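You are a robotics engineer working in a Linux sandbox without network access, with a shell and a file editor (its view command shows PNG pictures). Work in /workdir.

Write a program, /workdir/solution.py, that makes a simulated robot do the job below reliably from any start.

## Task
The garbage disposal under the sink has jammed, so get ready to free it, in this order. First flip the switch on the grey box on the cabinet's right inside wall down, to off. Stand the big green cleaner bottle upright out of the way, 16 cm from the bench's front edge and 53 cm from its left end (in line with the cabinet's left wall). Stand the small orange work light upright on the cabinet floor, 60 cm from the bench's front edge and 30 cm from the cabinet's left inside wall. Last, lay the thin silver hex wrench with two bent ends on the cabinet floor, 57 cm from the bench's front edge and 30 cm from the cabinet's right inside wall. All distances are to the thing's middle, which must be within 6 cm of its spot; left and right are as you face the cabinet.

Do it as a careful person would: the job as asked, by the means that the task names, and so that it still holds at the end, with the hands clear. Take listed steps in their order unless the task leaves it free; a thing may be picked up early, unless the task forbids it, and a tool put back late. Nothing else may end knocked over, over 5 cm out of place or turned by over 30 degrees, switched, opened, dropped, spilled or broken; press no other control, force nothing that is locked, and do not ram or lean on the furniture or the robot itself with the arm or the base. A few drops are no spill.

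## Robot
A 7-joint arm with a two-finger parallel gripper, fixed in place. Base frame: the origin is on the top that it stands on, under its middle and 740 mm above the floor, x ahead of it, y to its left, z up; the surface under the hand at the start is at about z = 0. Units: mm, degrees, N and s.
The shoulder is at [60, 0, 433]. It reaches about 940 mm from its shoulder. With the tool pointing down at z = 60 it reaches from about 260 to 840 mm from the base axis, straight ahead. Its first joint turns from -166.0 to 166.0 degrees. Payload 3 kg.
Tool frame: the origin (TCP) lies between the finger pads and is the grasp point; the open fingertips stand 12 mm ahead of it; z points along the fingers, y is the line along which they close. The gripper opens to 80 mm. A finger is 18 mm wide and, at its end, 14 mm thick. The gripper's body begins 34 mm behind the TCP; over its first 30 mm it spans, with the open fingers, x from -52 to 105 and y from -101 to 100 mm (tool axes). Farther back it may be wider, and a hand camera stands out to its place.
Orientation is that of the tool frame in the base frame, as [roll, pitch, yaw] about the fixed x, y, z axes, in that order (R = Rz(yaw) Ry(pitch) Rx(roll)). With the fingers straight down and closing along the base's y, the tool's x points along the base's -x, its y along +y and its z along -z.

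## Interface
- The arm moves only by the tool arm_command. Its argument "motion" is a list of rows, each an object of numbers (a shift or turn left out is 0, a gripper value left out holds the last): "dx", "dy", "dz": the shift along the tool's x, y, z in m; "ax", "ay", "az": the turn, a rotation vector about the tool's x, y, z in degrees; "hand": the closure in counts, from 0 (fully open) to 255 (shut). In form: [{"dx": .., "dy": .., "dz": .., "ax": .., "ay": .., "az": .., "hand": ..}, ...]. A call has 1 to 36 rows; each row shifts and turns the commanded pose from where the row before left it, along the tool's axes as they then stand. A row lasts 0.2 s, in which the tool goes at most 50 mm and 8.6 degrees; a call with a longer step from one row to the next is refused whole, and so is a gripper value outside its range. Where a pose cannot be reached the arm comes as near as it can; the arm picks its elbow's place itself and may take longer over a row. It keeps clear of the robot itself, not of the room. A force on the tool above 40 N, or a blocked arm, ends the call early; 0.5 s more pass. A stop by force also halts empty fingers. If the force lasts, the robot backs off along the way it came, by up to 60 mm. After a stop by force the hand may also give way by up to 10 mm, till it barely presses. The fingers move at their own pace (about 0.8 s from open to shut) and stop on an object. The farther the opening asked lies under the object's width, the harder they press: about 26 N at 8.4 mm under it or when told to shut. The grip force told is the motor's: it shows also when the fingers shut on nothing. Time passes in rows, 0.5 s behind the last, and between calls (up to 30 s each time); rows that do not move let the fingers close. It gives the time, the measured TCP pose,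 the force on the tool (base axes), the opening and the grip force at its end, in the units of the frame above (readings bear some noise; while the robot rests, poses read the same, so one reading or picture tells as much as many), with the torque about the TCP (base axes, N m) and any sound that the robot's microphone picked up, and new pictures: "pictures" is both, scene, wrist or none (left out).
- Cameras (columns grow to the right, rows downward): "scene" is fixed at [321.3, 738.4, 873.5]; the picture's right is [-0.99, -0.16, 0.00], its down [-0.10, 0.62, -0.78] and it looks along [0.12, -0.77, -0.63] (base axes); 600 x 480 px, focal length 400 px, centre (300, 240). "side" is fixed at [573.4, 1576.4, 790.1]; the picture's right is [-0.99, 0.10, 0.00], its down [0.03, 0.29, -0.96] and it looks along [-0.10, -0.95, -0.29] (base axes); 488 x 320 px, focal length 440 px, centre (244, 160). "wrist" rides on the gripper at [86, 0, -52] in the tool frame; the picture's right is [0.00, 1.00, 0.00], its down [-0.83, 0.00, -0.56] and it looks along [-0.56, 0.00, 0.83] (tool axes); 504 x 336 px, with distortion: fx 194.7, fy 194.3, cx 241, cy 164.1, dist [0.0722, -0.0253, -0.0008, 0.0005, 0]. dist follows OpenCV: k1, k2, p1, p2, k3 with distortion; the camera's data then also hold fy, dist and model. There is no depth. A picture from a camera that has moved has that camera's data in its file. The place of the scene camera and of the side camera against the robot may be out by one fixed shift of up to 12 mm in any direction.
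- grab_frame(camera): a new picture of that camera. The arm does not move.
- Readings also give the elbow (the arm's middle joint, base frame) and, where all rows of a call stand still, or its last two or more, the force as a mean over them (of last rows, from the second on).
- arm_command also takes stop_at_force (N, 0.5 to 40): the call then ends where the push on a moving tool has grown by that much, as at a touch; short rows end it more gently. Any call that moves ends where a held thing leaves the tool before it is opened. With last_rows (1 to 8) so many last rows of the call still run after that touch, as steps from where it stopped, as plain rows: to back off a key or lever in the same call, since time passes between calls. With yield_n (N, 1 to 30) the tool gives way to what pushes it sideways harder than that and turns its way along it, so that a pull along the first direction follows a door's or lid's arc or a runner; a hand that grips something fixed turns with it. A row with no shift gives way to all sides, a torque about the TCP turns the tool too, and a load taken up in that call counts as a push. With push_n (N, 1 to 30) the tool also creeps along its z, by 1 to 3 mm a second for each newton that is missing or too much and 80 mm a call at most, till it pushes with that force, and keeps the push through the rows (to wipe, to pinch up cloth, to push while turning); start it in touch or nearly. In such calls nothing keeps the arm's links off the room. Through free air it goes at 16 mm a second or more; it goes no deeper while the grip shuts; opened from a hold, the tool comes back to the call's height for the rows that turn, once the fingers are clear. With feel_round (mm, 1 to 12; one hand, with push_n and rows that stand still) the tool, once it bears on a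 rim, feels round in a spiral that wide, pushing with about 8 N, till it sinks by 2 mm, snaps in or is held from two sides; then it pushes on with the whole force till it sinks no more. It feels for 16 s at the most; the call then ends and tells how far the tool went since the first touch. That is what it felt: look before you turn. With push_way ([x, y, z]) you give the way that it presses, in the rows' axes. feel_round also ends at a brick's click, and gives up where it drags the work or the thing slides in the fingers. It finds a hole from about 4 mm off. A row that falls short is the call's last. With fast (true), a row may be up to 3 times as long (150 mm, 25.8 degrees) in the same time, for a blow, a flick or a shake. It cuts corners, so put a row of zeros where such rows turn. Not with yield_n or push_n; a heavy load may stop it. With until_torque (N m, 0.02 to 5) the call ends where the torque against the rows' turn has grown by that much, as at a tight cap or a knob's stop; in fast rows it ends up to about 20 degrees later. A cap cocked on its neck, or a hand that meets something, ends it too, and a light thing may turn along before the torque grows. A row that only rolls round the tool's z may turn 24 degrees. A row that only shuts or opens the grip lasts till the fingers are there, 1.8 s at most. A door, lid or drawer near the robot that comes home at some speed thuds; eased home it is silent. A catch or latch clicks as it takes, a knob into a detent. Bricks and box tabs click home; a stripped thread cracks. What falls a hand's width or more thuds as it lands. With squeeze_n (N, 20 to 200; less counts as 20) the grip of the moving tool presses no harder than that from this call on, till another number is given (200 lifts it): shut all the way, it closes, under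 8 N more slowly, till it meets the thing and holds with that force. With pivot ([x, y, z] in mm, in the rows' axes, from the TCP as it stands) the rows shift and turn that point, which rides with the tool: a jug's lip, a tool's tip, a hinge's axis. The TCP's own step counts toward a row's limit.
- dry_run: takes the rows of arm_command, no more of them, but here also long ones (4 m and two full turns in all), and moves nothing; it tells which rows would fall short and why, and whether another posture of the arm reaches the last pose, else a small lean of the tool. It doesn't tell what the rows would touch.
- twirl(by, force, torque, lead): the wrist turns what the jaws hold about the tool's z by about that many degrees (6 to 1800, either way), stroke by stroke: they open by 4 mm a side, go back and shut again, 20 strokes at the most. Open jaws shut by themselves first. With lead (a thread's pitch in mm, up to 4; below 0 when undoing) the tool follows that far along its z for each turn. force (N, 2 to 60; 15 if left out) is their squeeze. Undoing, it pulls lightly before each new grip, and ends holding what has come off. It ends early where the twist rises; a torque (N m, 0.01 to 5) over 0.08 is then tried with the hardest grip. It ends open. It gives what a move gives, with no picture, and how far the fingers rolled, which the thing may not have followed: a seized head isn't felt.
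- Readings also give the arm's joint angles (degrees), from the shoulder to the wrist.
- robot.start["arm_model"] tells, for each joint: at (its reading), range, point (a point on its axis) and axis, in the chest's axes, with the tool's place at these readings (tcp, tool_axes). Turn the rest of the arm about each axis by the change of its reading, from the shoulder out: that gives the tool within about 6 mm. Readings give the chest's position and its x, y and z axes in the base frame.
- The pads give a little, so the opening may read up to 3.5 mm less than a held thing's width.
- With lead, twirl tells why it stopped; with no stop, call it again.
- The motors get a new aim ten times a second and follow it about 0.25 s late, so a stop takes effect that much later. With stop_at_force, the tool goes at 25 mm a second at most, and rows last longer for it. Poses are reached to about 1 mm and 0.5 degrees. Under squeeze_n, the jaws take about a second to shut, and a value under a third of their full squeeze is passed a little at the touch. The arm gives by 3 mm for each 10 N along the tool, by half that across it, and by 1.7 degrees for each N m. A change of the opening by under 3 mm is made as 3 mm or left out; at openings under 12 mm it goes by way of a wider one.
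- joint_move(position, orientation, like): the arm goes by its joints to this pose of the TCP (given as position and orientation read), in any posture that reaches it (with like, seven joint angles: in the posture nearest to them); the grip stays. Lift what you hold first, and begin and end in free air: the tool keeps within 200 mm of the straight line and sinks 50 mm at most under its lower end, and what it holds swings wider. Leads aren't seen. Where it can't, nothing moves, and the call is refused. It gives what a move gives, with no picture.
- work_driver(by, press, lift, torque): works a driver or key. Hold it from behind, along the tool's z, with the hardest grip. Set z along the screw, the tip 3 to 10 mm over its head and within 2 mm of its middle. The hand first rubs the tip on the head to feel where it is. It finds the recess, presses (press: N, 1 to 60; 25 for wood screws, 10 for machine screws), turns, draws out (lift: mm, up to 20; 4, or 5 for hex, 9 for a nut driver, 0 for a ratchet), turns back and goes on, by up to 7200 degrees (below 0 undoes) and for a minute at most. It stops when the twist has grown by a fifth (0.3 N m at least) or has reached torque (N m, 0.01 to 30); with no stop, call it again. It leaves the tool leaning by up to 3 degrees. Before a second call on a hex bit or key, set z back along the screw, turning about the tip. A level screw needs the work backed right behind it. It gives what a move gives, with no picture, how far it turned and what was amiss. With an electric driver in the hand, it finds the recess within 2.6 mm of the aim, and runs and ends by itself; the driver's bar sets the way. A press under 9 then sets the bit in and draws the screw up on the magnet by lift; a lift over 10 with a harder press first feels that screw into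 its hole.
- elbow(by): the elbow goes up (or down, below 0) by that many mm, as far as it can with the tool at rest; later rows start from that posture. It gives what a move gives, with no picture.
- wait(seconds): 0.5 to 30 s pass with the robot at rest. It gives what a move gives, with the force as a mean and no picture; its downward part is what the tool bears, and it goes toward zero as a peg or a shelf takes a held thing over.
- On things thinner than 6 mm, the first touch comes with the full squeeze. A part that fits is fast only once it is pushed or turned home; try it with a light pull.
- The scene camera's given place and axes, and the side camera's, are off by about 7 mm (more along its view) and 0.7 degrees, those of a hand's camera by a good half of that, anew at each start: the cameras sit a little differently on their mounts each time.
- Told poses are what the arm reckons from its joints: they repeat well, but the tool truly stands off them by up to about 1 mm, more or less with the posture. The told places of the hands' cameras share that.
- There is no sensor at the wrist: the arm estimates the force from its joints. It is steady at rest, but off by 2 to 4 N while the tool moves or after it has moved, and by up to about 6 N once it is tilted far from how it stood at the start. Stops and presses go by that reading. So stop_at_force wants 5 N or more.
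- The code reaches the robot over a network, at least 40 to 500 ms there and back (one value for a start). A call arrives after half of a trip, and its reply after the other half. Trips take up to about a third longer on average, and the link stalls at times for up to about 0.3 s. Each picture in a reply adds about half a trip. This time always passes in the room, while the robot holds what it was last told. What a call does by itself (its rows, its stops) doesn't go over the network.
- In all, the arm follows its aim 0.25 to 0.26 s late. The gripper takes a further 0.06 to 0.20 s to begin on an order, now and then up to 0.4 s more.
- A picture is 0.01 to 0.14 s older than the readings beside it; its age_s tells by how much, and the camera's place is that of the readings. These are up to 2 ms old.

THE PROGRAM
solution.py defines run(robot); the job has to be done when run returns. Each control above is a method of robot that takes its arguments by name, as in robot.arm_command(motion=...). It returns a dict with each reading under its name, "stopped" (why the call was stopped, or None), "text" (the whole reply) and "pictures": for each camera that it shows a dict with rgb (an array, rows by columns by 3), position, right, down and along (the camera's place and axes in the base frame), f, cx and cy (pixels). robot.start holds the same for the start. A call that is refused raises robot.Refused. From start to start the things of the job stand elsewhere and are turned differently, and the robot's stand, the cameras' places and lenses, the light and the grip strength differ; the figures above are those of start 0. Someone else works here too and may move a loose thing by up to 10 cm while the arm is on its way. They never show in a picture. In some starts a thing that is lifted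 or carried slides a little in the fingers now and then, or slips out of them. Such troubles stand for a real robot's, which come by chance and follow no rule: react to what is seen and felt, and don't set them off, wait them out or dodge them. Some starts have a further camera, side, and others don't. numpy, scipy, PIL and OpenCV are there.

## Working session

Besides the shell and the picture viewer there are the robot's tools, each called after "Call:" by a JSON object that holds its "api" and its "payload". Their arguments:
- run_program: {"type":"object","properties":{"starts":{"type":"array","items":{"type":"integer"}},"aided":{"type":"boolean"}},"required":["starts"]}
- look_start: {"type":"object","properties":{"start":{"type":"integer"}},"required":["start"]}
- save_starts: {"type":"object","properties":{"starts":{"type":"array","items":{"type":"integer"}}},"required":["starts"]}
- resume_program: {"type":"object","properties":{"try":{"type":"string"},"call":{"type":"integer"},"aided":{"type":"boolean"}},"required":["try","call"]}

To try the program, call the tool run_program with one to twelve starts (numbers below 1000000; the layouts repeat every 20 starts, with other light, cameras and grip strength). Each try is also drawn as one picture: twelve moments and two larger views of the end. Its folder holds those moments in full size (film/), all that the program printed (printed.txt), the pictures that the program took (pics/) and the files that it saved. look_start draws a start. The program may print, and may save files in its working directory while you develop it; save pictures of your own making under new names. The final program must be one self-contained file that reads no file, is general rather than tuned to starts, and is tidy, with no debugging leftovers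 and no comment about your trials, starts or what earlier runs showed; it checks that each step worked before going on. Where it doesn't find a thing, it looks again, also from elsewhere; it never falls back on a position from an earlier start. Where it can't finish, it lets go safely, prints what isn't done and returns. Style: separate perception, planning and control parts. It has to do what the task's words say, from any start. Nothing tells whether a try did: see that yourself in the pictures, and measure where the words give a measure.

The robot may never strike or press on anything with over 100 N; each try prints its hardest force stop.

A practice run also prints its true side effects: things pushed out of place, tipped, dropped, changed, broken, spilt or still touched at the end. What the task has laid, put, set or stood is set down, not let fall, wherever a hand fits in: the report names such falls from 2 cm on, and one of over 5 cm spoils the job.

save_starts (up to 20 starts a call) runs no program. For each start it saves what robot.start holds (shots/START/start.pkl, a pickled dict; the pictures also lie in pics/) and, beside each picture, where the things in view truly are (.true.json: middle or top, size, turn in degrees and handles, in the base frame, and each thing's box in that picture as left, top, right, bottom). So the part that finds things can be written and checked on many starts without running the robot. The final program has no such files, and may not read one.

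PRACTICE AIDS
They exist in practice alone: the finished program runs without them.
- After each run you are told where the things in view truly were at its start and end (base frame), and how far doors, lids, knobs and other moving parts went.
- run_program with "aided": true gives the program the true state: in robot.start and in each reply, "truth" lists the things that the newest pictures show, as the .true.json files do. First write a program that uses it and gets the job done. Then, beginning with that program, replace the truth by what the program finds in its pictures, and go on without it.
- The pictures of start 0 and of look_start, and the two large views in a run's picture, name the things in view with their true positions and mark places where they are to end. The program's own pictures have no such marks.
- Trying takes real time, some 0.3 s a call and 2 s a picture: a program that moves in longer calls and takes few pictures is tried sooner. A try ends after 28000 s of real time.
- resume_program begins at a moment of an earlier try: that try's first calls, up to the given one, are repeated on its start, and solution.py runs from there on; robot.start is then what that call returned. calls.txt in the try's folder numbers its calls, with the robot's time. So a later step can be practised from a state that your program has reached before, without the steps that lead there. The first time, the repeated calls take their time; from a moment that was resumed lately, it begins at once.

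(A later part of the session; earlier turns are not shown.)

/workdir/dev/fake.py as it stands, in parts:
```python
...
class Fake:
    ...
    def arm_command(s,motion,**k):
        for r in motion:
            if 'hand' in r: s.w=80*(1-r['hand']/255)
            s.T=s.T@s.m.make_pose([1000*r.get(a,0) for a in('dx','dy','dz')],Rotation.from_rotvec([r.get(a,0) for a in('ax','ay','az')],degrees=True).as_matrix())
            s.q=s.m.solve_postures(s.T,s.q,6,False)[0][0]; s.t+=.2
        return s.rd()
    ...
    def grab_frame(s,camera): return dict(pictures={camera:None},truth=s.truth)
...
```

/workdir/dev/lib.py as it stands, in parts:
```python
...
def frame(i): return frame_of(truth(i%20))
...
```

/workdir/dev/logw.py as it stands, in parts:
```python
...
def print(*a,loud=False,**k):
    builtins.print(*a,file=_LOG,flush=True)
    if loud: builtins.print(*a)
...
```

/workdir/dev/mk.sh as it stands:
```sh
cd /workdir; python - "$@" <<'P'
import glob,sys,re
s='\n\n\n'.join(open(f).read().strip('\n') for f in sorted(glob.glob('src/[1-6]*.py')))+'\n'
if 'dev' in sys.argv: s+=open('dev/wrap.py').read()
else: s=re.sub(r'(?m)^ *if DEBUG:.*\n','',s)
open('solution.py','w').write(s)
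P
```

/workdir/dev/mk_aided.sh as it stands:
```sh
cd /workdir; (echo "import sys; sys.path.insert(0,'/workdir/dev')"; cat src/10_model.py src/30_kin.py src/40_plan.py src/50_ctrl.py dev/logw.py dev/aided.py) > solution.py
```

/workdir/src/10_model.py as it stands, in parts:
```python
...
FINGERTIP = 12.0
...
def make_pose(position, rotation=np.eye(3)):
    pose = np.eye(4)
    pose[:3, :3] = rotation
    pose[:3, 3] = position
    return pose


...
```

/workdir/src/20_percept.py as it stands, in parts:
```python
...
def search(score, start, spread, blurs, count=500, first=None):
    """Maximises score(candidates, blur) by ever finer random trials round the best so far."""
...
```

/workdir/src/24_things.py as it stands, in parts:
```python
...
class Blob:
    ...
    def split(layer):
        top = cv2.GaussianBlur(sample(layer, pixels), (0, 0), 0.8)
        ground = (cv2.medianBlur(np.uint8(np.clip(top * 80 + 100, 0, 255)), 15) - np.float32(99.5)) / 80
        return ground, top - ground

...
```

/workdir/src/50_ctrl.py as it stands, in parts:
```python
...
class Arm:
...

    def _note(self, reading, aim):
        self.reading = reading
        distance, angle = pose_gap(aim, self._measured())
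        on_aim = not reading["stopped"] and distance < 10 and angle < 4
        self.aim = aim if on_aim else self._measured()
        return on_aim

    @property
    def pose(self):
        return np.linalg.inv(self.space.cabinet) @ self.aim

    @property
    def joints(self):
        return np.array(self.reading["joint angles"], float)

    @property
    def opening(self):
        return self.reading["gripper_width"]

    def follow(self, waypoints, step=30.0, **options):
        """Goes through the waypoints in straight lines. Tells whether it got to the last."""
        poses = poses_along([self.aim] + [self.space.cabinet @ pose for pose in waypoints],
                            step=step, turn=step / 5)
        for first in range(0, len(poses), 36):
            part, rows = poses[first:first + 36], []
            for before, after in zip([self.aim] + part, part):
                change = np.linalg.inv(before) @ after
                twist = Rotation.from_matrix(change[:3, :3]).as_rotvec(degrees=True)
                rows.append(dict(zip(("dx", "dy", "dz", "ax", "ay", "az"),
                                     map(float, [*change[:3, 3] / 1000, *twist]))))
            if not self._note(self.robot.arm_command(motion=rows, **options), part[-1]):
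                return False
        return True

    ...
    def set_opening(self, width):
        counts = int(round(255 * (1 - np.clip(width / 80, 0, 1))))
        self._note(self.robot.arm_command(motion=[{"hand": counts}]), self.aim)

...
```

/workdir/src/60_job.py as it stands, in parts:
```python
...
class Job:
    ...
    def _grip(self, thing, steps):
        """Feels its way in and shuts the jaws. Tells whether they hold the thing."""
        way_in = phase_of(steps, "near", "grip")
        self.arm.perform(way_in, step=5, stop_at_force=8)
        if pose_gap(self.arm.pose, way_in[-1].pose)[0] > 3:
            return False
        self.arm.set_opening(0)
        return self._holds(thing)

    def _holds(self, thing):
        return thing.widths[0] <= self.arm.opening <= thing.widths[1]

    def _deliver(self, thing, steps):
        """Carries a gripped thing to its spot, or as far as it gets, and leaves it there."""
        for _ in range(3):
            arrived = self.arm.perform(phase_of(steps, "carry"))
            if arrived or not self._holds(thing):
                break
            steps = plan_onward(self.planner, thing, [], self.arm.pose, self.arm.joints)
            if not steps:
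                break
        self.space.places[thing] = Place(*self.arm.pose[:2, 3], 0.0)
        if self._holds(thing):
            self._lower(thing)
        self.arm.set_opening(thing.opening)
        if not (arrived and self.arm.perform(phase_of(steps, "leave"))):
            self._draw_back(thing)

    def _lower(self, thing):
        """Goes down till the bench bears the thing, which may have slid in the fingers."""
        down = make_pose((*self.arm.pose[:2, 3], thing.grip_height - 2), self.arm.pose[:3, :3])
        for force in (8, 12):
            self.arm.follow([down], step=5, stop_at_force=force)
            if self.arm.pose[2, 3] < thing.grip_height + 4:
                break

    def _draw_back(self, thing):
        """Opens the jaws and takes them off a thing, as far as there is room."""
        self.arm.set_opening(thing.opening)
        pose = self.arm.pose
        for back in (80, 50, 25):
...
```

View /workdir/runs/010_start100/film.png

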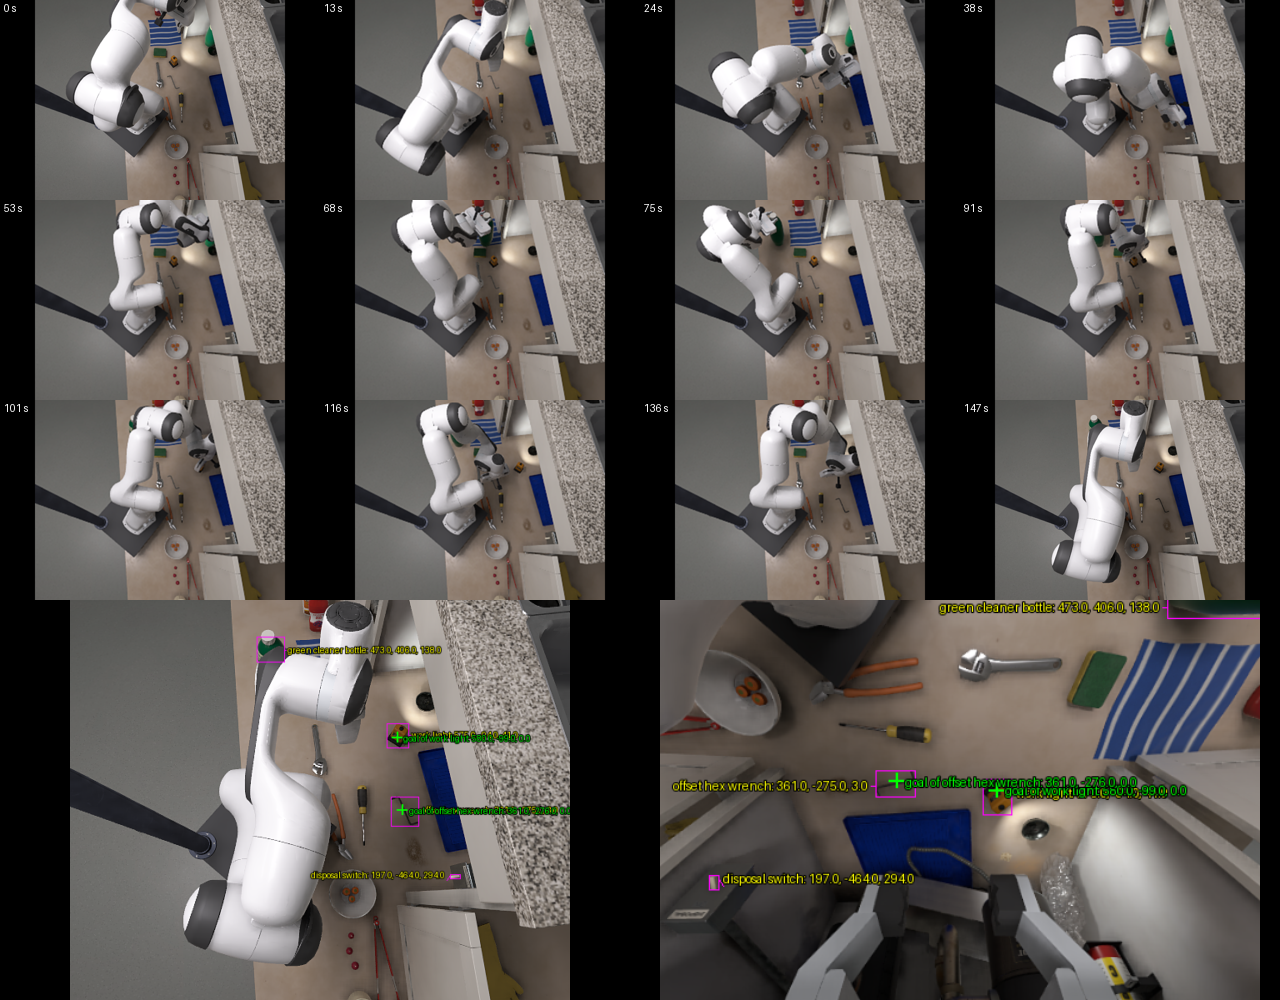

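```bash
cd /workdir; cat > solution.py <<'E'
def run(robot):
    print(robot.start['text'])
    for c in ('wrist','scene'):
        r=robot.grab_frame(camera=c)
        for t in r.get('truth',[]): print(t)
    r=robot.wait(seconds=1); print(r['text'])
E
```

```text
(no output)
```

Call:
{"api": "resume_program", "payload": {"try": "010_start100", "call": 50, "aided": true}}

```text
start 100: the program ran to its end; ended at 103 s after 3 calls; force stops 0; side effects: work light is still touched; light button is still touched; picture: runs/011_start100/film.png
truly, at the start (base frame, mm): disposal switch middle [197.0, -464.0, 306.0], turned to 25.0 degrees (shut -25.0, open 25.0); green cleaner bottle middle [818.0, -33.0, 138.0], turned 97.0 degrees; bench front strip top [145.0, 138.0, 0.0], turned -135.0 degrees; work light middle [498.0, 84.0, 41.0], turned -107.0 degrees; sink cabinet floor top [410.0, -269.0, 0.0], turned -135.0 degrees; offset hex wrench middle [375.0, -7.0, 3.0], turned -123.0 degrees
truly, at the end (base frame, mm): disposal switch middle [197.0, -464.0, 294.0], turned to -25.0 degrees (shut -25.0, open 25.0); green cleaner bottle middle [473.0, 406.0, 138.0], turned 104.0 degrees; bench front strip top [145.0, 138.0, 0.0], turned -135.0 degrees; work light middle [579.0, -94.0, 52.0], turned -88.0 degrees; sink cabinet floor top [410.0, -269.0, 0.0], turned -135.0 degrees; offset hex wrench middle [375.0, -7.0, 3.0], turned -123.0 degrees; work light button middle [584.0, -93.0, 95.0], slid to 0.1 (shut 0.0, open 3.0); steel sink stopper middle [765.0, -96.0, 11.0], turned -135.0 degrees; adjustable spanner middle [354.0, 113.0, 8.0], turned -135.0 degrees; flat screwdriver middle [255.0, -170.0, 15.0], turned -141.0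 degrees; sponge middle [498.0, 216.0, 16.0]; blue drain tray middle [587.0, -451.0, 9.0], turned -131.0 degrees; long white bin middle [707.0, -491.0, 130.0], turned -142.0 degrees; dish cloth middle [680.0, 307.0, 1.0], its own corners [[682.0, 489.0, 1.0], [504.0, 317.0, 1.0], [676.0, 136.0, 1.0], [854.0, 307.0, 2.0]], 100% lying open; water pump pliers middle [162.0, -121.0, 8.0], turned -127.0 degrees
truly, parts that move: disposal switch turns from -25 (shut) to 25 (open) degrees: 25 at the start, -25 to 25 on the way, -25 at the end; work light button slides from 0 (shut) to 3 (open) mm: -0 at the start, -0 to 0.1 on the way, 0.1 at the end; tank temperature dial turns from -70 (shut) to 70 (open) degrees: 0 at the start, 0 to 0 on the way, 0 at the end; right cabinet door turns from 0 (shut) to 178 (open) degrees: 177 at the start, 177 to 177 on the way, 177 at the end; strap clasp turns from 0 (shut) to 90 (open) degrees: 0 at the start, 0 to 0 on the way, 0 at the end; extinguisher strap turns from 0 (shut) to 115 (open) degrees: 0 at the start, 0 to 0 on the way, 0 at the end; left cabinet door turns from 0 (shut) to 178 (open) degrees: 177 at the start, 177 to 177 on the way, 177 at the end; spray bottle trigger turns from 0 (shut) to 20 (open) degrees: -0 at the start, -0 to -0 on the way, -0 at the end
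_top_z': [0.0, 276.0]}
{'name': 'bench front strip', 'top': [145.0, 138.0, 0.0], 'size': [1800.0, 240.0], 'yaw': -135.0}
{'name': 'work light', 'centre': [579.0, -94.0, 52.0], 'size': [60.0, 50.0, 82.0], 'yaw': -88.0, 'tilt': 7, 'foot_top_z': [8.0, 95.0]}
{'name': 'sink cabinet floor', 'top': [410.0, -269.0, 0.0], 'size': [560.0, 110.0], 'yaw': -135.0}
{'name': 'offset hex wrench', 'centre': [375.0, -7.0, 3.0], 'size': [117.0, 56.0, 6.0], 'yaw': -123.0, 'tilt': 0, 'foot_top_z': [0.0, 6.0]}
{'name': 'work light button', 'centre': [584.0, -93.0, 95.0], 'handles': [[584.0, -93.0, 97.0]], 'moves': 'slides', 'axis': [-0.12, -0.01, -0.99], 'now': 0.1, 'shut_open': [0.0, 3.0]}
{'name': 'steel sink stopper', 'centre': [765.0, -96.0, 11.0], 'size': [83.0, 83.0, 22.0], 'yaw': -135.0, 'tilt': 0, 'foot_top_z': [0.0, 22.0]}
{'name': 'adjustable spanner', 'centre': [354.0, 113.0, 8.0], 'size': [208.0, 56.0, 15.0], 'yaw': -135.0, 'tilt': 0, 'foot_top_z': [0.0, 16.0], 'handles': [[381.0, 139.0, 5.0]]}
{'name': 'flat screwdriver', 'centre': [255.0, -170.0, 15.0], 'size': [214.0, 34.0, 31.0], 'yaw': -141.0, 'tilt': 0, 'foot_top_z': [0.0, 31.0], 'handles': [[301.0, -132.0, 15.0]]}
{'name': 'sponge', 'centre': [498.0, 216.0, 16.0], 'corners': [[549.0, 196.0, 3.0], [497.0, 270.0, 3.0], [448.0, 235.0, 17.0], [500.0, 162.0, 29.0]], 'top_z': 32.0}
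{'name': 'blue drain tray', 'centre': [587.0, -451.0, 9.0], 'size': [377.0, 372.0, 18.0], 'yaw': -131.0, 'tilt': 0, 'foot_top_z': [0.0, 18.0]}
{'name': 'long white bin', 'centre': [707.0, -491.0, 130.0], 'size': [475.0, 102.0, 161.0], 'yaw': -142.0, 'tilt': 14, 'foot_top_z': [1.0, 260.0]}
{'name': 'dish cloth', 'centre': [680.0, 307.0, 1.0], 'corners': [[676.0, 136.0, 1.0], [854.0, 307.0, 2.0], [682.0, 489.0, 1.0], [504.0, 317.0, 1.0]], 'top_z': 3.0, 'own_corners': [[682.0, 489.0, 1.0], [504.0, 317.0, 1.0], [676.0, 136.0, 1.0], [854.0, 307.0, 2.0]], 'lies_open': 1.0}
{'name': 'water pump pliers', 'centre': [162.0, -121.0, 8.0], 'size': [243.0, 58.0, 17.0], 'yaw': -127.0, 'tilt': 1, 'foot_top_z': [-2.0, 18.0], 'handles': [[196.0, -76.0, 7.0]]}
clock: 103.1
position: [581.2, -100.2, 104.8]
orientation: [-179.9, -0.2, -88.0]
ft_force: [-1.5, 1.2, -2.8]
mean force: [-1.46, 1.19, -2.86]
ft_torque: [-0.11, -0.11, -0.14]
gripper_width: 21.8
grasp_force: 44.2
joint angles: [26.9, 41.2, -32.7, 124.6, 49.1, 27.8, -136.5]
elbow: [312.0, 78.1, 624.8]
chest position: [0.0, -0.0, 432.8]
chest axes: [[1.0, 0.0, 0.0], [0.0, 1.0, 0.0], [0.0, 0.0, 1.0]]
```

Call:
{"api": "resume_program", "payload": {"try": "010_start100", "call": 36, "aided": true}}

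```text
start 100: the program ran to its end; ended at 74 s after 3 calls; force stops 0; side effects: green bottle/cap is still touched; picture: runs/012_start100/film.png
truly, at the start (base frame, mm): disposal switch middle [197.0, -464.0, 306.0], turned to 25.0 degrees (shut -25.0, open 25.0); green cleaner bottle middle [818.0, -33.0, 138.0], turned 97.0 degrees; bench front strip top [145.0, 138.0, 0.0], turned -135.0 degrees; work light middle [498.0, 84.0, 41.0], turned -107.0 degrees; sink cabinet floor top [410.0, -269.0, 0.0], turned -135.0 degrees; offset hex wrench middle [375.0, -7.0, 3.0], turned -123.0 degrees
truly, at the end (base frame, mm): disposal switch middle [197.0, -464.0, 294.0], turned to -25.0 degrees (shut -25.0, open 25.0); green cleaner bottle middle [479.0, 417.0, 179.0], turned 98.0 degrees; bench front strip top [145.0, 138.0, 0.0], turned -135.0 degrees; work light middle [498.0, 84.0, 41.0], turned -107.0 degrees; sink cabinet floor top [410.0, -269.0, 0.0], turned -135.0 degrees; offset hex wrench middle [375.0, -7.0, 3.0], turned -123.0 degrees; white bottle cap middle [482.0, 421.0, 311.0], turned 98.0 degrees; sponge middle [498.0, 216.0, 16.0]; spray bottle trigger middle [823.0, 542.0, 225.0], turned to -0.0 degrees (shut 0.0, open 20.0); dish soap middle [792.0, 453.0, 113.0], turned -50.0 degrees; dish cloth middle [680.0, 307.0, 1.0], its own corners [[682.0, 489.0, 1.0], [504.0, 317.0, 1.0], [676.0, 136.0, 1.0], [854.0, 307.0, 2.0]], 100% lying open; left cabinet door middle [873.0, 368.0, 307.0], turned to 177.0 degrees (shut 0.0, open 178.0); work light button middle [498.0, 84.0, 85.0], slid to -0.0 (shut 0.0, open 3.0); spray bottle middle [848.0, 516.0, 135.0], turned -45.0 degrees
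truly, parts that move: disposal switch turns from -25 (shut) to 25 (open) degrees: 25 at the start, -25 to 25 on the way, -25 at the end; work light button slides from 0 (shut) to 3 (open) mm: -0 at the start, -0 to -0 on the way, -0 at the end; tank temperature dial turns from -70 (shut) to 70 (open) degrees: 0 at the start, 0 to 0 on the way, 0 at the end; right cabinet door turns from 0 (shut) to 178 (open) degrees: 177 at the start, 177 to 177 on the way, 177 at the end; strap clasp turns from 0 (shut) to 90 (open) degrees: 0 at the start, 0 to 0 on the way, 0 at the end; extinguisher strap turns from 0 (shut) to 115 (open) degrees: 0 at the start, 0 to 0 on the way, 0 at the end; left cabinet door turns from 0 (shut) to 178 (open) degrees: 177 at the start, 177 to 177 on the way, 177 at the end; spray bottle trigger turns from 0 (shut) to 20 (open) degrees: -0 at the start, -0 to -0 on the way, -0 at the end
 bottle', 'centre': [480.0, 417.0, 180.0], 'size': [104.0, 104.0, 276.0], 'yaw': 98.0, 'tilt': 2, 'foot_top_z': [39.0, 320.0]}
{'name': 'bench front strip', 'top': [145.0, 138.0, 0.0], 'size': [1800.0, 240.0], 'yaw': -135.0}
{'name': 'work light', 'centre': [498.0, 84.0, 41.0], 'size': [60.0, 50.0, 82.0], 'yaw': -107.0, 'tilt': 0, 'foot_top_z': [0.0, 82.0]}
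{'name': 'sink cabinet floor', 'top': [410.0, -269.0, 0.0], 'size': [560.0, 110.0], 'yaw': -135.0}
{'name': 'offset hex wrench', 'centre': [375.0, -7.0, 3.0], 'size': [117.0, 56.0, 6.0], 'yaw': -123.0, 'tilt': 0, 'foot_top_z': [0.0, 6.0]}
{'name': 'white bottle cap', 'centre': [482.0, 421.0, 311.0], 'size': [43.0, 43.0, 20.0], 'yaw': 98.0, 'tilt': 2, 'foot_top_z': [300.0, 322.0]}
{'name': 'sponge', 'centre': [498.0, 216.0, 16.0], 'corners': [[549.0, 196.0, 3.0], [497.0, 270.0, 3.0], [448.0, 235.0, 17.0], [500.0, 162.0, 29.0]], 'top_z': 32.0}
{'name': 'spray bottle trigger', 'centre': [823.0, 542.0, 225.0], 'handles': [[818.0, 547.0, 220.0]], 'moves': 'turns', 'axis': [-0.71, -0.71, 0.0], 'pivot': [825.0, 539.0, 248.0], 'now': -0.0, 'shut_open': [0.0, 20.0]}
{'name': 'dish soap', 'centre': [792.0, 453.0, 113.0], 'size': [78.0, 50.0, 225.0], 'yaw': -50.0, 'tilt': 0, 'foot_top_z': [0.0, 225.0]}
{'name': 'dish cloth', 'centre': [680.0, 307.0, 1.0], 'corners': [[676.0, 136.0, 1.0], [854.0, 307.0, 2.0], [682.0, 489.0, 1.0], [504.0, 317.0, 1.0]], 'top_z': 3.0, 'own_corners': [[682.0, 489.0, 1.0], [504.0, 317.0, 1.0], [676.0, 136.0, 1.0], [854.0, 307.0, 2.0]], 'lies_open': 1.0}
{'name': 'left cabinet door', 'centre': [873.0, 368.0, 307.0], 'handles': [[1031.0, 486.0, 295.0]], 'moves': 'turns', 'axis': [0.0, 0.0, -1.0], 'pivot': [729.0, 192.0, 0.0], 'now': 177.0, 'shut_open': [0.0, 178.0]}
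{'name': 'work light button', 'centre': [498.0, 84.0, 85.0], 'handles': [[498.0, 84.0, 87.0]], 'moves': 'slides', 'axis': [0.0, 0.0, -1.0], 'now': -0.0, 'shut_open': [0.0, 3.0]}
{'name': 'spray bottle', 'centre': [848.0, 516.0, 135.0], 'size': [111.0, 58.0, 270.0], 'yaw': -45.0, 'tilt': 0, 'foot_top_z': [0.0, 270.0]}
clock: 73.8
position: [481.7, 421.9, 310.8]
orientation: [-174.4, -87.9, -22.2]
ft_force: [-0.7, -1.4, -10.2]
mean force: [-0.72, -1.28, -10.28]
ft_torque: [-0.25, -0.13, 0.12]
gripper_width: 42.3
grasp_force: 44.3
joint angles: [95.9, 31.6, -34.6, 121.9, -86.8, 69.4, -30.6]
elbow: [84.0, 227.1, 666.8]
chest position: [0.0, -0.0, 432.8]
chest axes: [[1.0, 0.0, -0.0001], [0.0, 1.0, -0.0001], [0.0001, 0.0001, 1.0]]
```

```bash
cd /workdir; cat > solution.py <<'E'
def run(robot):
    def show(tag):
        r=robot.grab_frame(camera='wrist')
        for t in r.get('truth',[]):
            if t['name']=='work light': print(tag,last['clock'],last['position'],[round(a-b) for a,b in zip(t['centre'],last['position'])],t['tilt'],t['yaw'],last['gripper_width'],last['stopped'])
    last=robot.start
    for k in range(4):
        last=robot.arm_command(motion=[{'dz':-0.01}]); show('up')
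    for k in range(2):
        last=robot.wait(seconds=2); show('wait')
    for k in range(8):
        last=robot.arm_command(motion=[{'dy':0.0125*(1 if k%4<2 else -1)}]*2); show('side')
E
```

```text
(no output)
```

Call:
{"api": "resume_program", "payload": {"try": "010_start100", "call": 49, "aided": true}}

```text
start 100: the program ran to its end; ended at 114 s after 28 calls; force stops 0; side effects: work light is still touched; picture: runs/013_start100/film.png
truly, at the start (base frame, mm): disposal switch middle [197.0, -464.0, 306.0], turned to 25.0 degrees (shut -25.0, open 25.0); green cleaner bottle middle [818.0, -33.0, 138.0], turned 97.0 degrees; bench front strip top [145.0, 138.0, 0.0], turned -135.0 degrees; work light middle [498.0, 84.0, 41.0], turned -107.0 degrees; sink cabinet floor top [410.0, -269.0, 0.0], turned -135.0 degrees; offset hex wrench middle [375.0, -7.0, 3.0], turned -123.0 degrees
truly, at the end (base frame, mm): disposal switch middle [197.0, -464.0, 294.0], turned to -25.0 degrees (shut -25.0, open 25.0); green cleaner bottle middle [473.0, 406.0, 138.0], turned 104.0 degrees; bench front strip top [145.0, 138.0, 0.0], turned -135.0 degrees; work light middle [498.0, 83.0, 81.0], turned -106.0 degrees; sink cabinet floor top [410.0, -269.0, 0.0], turned -135.0 degrees; offset hex wrench middle [375.0, -7.0, 3.0], turned -123.0 degrees; work light button middle [498.0, 83.0, 125.0], slid to -0.0 (shut 0.0, open 3.0); sponge middle [498.0, 216.0, 16.0]; adjustable spanner middle [354.0, 113.0, 8.0], turned -135.0 degrees; dish cloth middle [680.0, 307.0, 1.0], its own corners [[682.0, 489.0, 1.0], [504.0, 317.0, 1.0], [676.0, 136.0, 1.0], [854.0, 307.0, 2.0]], 100% lying open; steel sink stopper middle [765.0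, -96.0, 11.0], turned -135.0 degrees; flat screwdriver middle [255.0, -170.0, 15.0], turned -141.0 degrees; white bottle cap middle [473.0, 406.0, 270.0], turned 104.0 degrees; water pump pliers middle [162.0, -121.0, 8.0], turned -127.0 degrees
truly, parts that move: disposal switch turns from -25 (shut) to 25 (open) degrees: 25 at the start, -25 to 25 on the way, -25 at the end; left cabinet door turns from 0 (shut) to 178 (open) degrees: 177 at the start, 177 to 177 on the way, 177 at the end; work light button slides from 0 (shut) to 3 (open) mm: -0 at the start, -0 to -0 on the way, -0 at the end
up 96.8 [499.6, 85.5, 74.0] [-2, -2, -23] 0 -106.0 29.7 None
up 97.7 [499.7, 85.5, 84.2] [-2, -2, -23] 0 -106.0 29.7 None
up 98.7 [499.5, 85.6, 93.6] [-2, -3, -23] 0 -106.0 29.7 None
up 99.6 [499.4, 85.7, 103.7] [-1, -3, -24] 0 -106.0 29.7 None
wait 102.3 [499.5, 85.7, 104.1] [-2, -3, -23] 0 -106.0 29.7 None
wait 105.0 [499.5, 85.7, 104.1] [-2, -3, -23] 0 -106.0 29.7 None
side 106.0 [475.3, 93.0, 104.1] [-1, -3, -23] 0 -106.0 29.7 None
side 107.2 [451.7, 99.2, 104.6] [-2, -2, -24] 0 -106.0 29.7 None
side 108.3 [476.6, 92.3, 104.7] [-2, -2, -24] 0 -106.0 29.7 None
side 109.3 [500.0, 85.0, 104.2] [-1, -2, -23] 0 -106.0 29.7 None
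side 110.5 [475.8, 92.2, 104.4] [-2, -2, -23] 0 -106.0 29.7 None
side 111.9 [451.8, 99.7, 104.5] [-2, -3, -24] 0 -106.0 29.7 None
side 113.0 [476.2, 92.1, 104.7] [-1, -2, -24] 0 -106.0 29.7 None
side 114.1 [499.7, 85.5, 104.7] [-2, -2, -24] 0 -106.0 29.7 None
```

```bash
cd /workdir; cat > solution.py <<'E'
import numpy as np
from scipy.spatial.transform import Rotation
def run(robot):
    def show(tag):
        r=robot.grab_frame(camera='wrist'); R=Rotation.from_euler('xyz',last['orientation'],degrees=True).as_matrix()
        for t in r.get('truth',[]):
            if t['name'] in('green cleaner bottle','white bottle cap'): print(tag,last['clock'],last['position'],((np.array(t['centre'])-last['position'])@R).round().tolist(),t['tilt'],t['yaw'],last['gripper_width'],last['ft_force'],(last['stopped'] or '')[:20])
    last=robot.start; show('start')
    last=robot.arm_command(motion=[{'dx':-0.005}]*9,stop_at_force=8); show('down')
    last=robot.wait(seconds=1); show('wait')
    last=robot.arm_command(motion=[{'hand':25}]); show('open')
    last=robot.wait(seconds=1); show('wait')
E
```

```text
(no output)
```

Call:
{"api": "resume_program", "payload": {"try": "010_start100", "call": 36, "aided": true}}

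```text
start 100: the program ran to its end; ended at 79 s after 9 calls; force stops 0; side effects: green bottle/cap is still touched; picture: runs/014_start100/film.png
truly, at the start (base frame, mm): disposal switch middle [197.0, -464.0, 306.0], turned to 25.0 degrees (shut -25.0, open 25.0); green cleaner bottle middle [818.0, -33.0, 138.0], turned 97.0 degrees; bench front strip top [145.0, 138.0, 0.0], turned -135.0 degrees; work light middle [498.0, 84.0, 41.0], turned -107.0 degrees; sink cabinet floor top [410.0, -269.0, 0.0], turned -135.0 degrees; offset hex wrench middle [375.0, -7.0, 3.0], turned -123.0 degrees
truly, at the end (base frame, mm): disposal switch middle [197.0, -464.0, 294.0], turned to -25.0 degrees (shut -25.0, open 25.0); green cleaner bottle middle [474.0, 407.0, 138.0], turned 105.0 degrees; bench front strip top [145.0, 138.0, 0.0], turned -135.0 degrees; work light middle [498.0, 84.0, 41.0], turned -107.0 degrees; sink cabinet floor top [410.0, -269.0, 0.0], turned -135.0 degrees; offset hex wrench middle [375.0, -7.0, 3.0], turned -123.0 degrees; white bottle cap middle [474.0, 408.0, 270.0], turned 105.0 degrees; sponge middle [498.0, 216.0, 16.0]; dish cloth middle [680.0, 307.0, 1.0], its own corners [[682.0, 489.0, 1.0], [504.0, 317.0, 1.0], [676.0, 136.0, 1.0], [854.0, 307.0, 2.0]], 100% lying open; dish soap middle [792.0, 453.0, 113.0], turned -50.0 degrees; spray bottle trigger middle [823.0, 542.0, 225.0], turned to -0.0 degrees (shut 0.0, open 20.0); work light button middle [498.0, 84.0, 85.0], slid to -0.0 (shut 0.0, open 3.0); left cabinet door middle [873.0, 368.0, 307.0], turned to 177.0 degrees (shut 0.0, open 178.0); spray bottle middle [848.0, 516.0, 135.0], turned -45.0 degrees; adjustable spanner middle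 [354.0, 113.0, 8.0], turned -135.0 degrees
truly, parts that move: disposal switch turns from -25 (shut) to 25 (open) degrees: 25 at the start, -25 to 25 on the way, -25 at the end; left cabinet door turns from 0 (shut) to 178 (open) degrees: 177 at the start, 177 to 177 on the way, 177 at the end; spray bottle trigger turns from 0 (shut) to 20 (open) degrees: -0 at the start, -0 to -0 on the way, -0 at the end; work light button slides from 0 (shut) to 3 (open) mm: -0 at the start, -0 to -0 on the way, -0 at the end
start 72.0 [482.3, 421.3, 311.6] [-132.0, 5.0, 4.0] 2 98.0 42.3 [0.5, 0.7, -9.6] 
start 72.0 [482.3, 421.3, 311.6] [-1.0, 0.0, -0.0] 2 98.0 42.3 [0.5, 0.7, -9.6] 
down 74.7 [480.6, 422.3, 270.7] [-132.0, 6.0, 3.0] 2 98.0 42.3 [-0.8, 0.3, -5.6] stopped in row 9: th
down 74.7 [480.6, 422.3, 270.7] [0.0, 0.0, 0.0] 2 98.0 42.3 [-0.8, 0.3, -5.6] stopped in row 9: th
wait 76.4 [480.7, 422.3, 270.8] [-132.0, 7.0, 4.0] 2 98.0 42.3 [-0.7, 0.3, -5.8] 
wait 76.4 [480.7, 422.3, 270.8] [0.0, 0.0, 0.0] 2 98.0 42.3 [-0.7, 0.3, -5.8] 
open 77.5 [480.8, 422.2, 270.7] [-133.0, 18.0, 2.0] 1 105.0 72.5 [-1.0, -0.6, -1.9] 
open 77.5 [480.8, 422.2, 270.7] [-1.0, 16.0, -2.0] 1 105.0 72.5 [-1.0, -0.6, -1.9] 
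wait 79.2 [480.6, 422.1, 270.6] [-132.0, 17.0, 3.0] 1 105.0 72.5 [-1.2, -1.1, -1.9] 
wait 79.2 [480.6, 422.1, 270.6] [-1.0, 15.0, -2.0] 1 105.0 72.5 [-1.2, -1.1, -1.9]
```

```bash
cd /workdir; python - <<'E'
def sub(f,a,b,n=1):
    s=open(f).read(); assert s.count(a)>=1,(f,a); open(f,'w').write(s.replace(a,b) if n==0 else s.replace(a,b,n))
f='src/60_job.py'
sub(f,'''        return self._holds(thing)

    def _holds(self, thing):
        return thing.widths[0] <= self.arm.opening <= thing.widths[1]
''','''        return thing.widths[0] <= self.arm.opening <= thing.widths[1]
''')
sub(f,'if arrived or not self._holds(thing):','if arrived or self.arm.empty:')
sub(f,'''        if self._holds(thing):
            self._lower(thing)
        self.arm.set_opening(thing.opening)
''','''        if not self.arm.empty:
            self._lower(thing)
        self.arm.set_opening(thing.opening + 8)
''')
sub(f,'''        """Goes down till the bench bears the thing, which may have slid in the fingers."""
        down = make_pose((*self.arm.pose[:2, 3], thing.grip_height - 2), self.arm.pose[:3, :3])
        for force in (8, 12):
            self.arm.follow([down], step=5, stop_at_force=force)
            if self.arm.pose[2, 3] < thing.grip_height + 4:
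                break
''','''        """Goes down till the bench bears the thing, which may have slid in the fingers.

        A thing that hangs by its narrow top, such as the light's button, is not pressed down.
        """
        firm = self.arm.opening >= thing.widths[0]
        height = thing.grip_height - 2 if firm else thing.body[-1][2] + FINGERTIP
        down = make_pose((*self.arm.pose[:2, 3], height), self.arm.pose[:3, :3])
        for force in (8, 12):
            if self.arm.pose[2, 3] > height + 5:
                self.arm.follow([down], step=5, stop_at_force=force)
''')
sub('src/50_ctrl.py','''    def follow(''','''    @property
    def empty(self):
        """Whether the jaws are shut on nothing."""
        return self.opening < 1.5

    def follow(''')
E
sh dev/mk.sh dev
cat > dev/ev.py <<'E'
"""summary of logs: python ev.py PREFIX"""
import sys,re,glob,pickle,numpy as np,ast
from lib import frame
def err(C,e,at=(500,0,0)):
    a=np.radians(e[3]); E=np.eye(4); E[:2,:2]=[[np.cos(a),-np.sin(a)],[np.sin(a),np.cos(a)]]; E[:2,3]=e[:2]
    D=np.linalg.inv(C)@E; return '(%.0f,%.0f,%.1f)'%(*(D[:3,:3]@at+D[:3,3]-at)[:2],np.degrees(np.arctan2(D[1,0],D[0,0])))
for d in sorted(glob.glob(f'/workdir/runs/{sys.argv[1]}_*')):
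    i=int(d.split('start')[1]); C=frame(i); L=open(d+'/log.txt').read().split('\n'); out=[]; fl=[]
    for l in L:
        m=re.search(r'refine_cabinet  (\[\[.*?\], [-\d.]+\])',l)
        if m: e,v=ast.literal_eval(m[1]); out.append(err(C,e)+str(v))
        m=re.search(r'find_thing cleaner bottle \[([-\d.]+), ([-\d.]+)',l)
        if m and float(m[1])>500: out.append('b(%.0f,%.0f)'%(float(m[1])-722,float(m[2])-355))
        if re.search(r'None|NOPLAN|REFUSED|left the|blocked|thud|above',l) or ('stopped' in l and 'as much as was asked' not in l): fl.append(l[:170])
    gaps=[float(x) for x in re.findall(r"'gap', ([-\d.]+)",'\n'.join(L))]; pg=[float(x) for x in re.findall(r"path \(\d+, ([-\d.]+)",'\n'.join(L))]
    print(i,' '.join(out),'gap',min(gaps,default=None),'path',min(pg,default=None),'fetches',sum('plan_fetch' in l for l in L),'presses',sum('read_switch' in l for l in L)-1,'clicks',sum('click' in l for l in L))
    for l in fl: print('      ',l)
E
```

```text
(no output)
```

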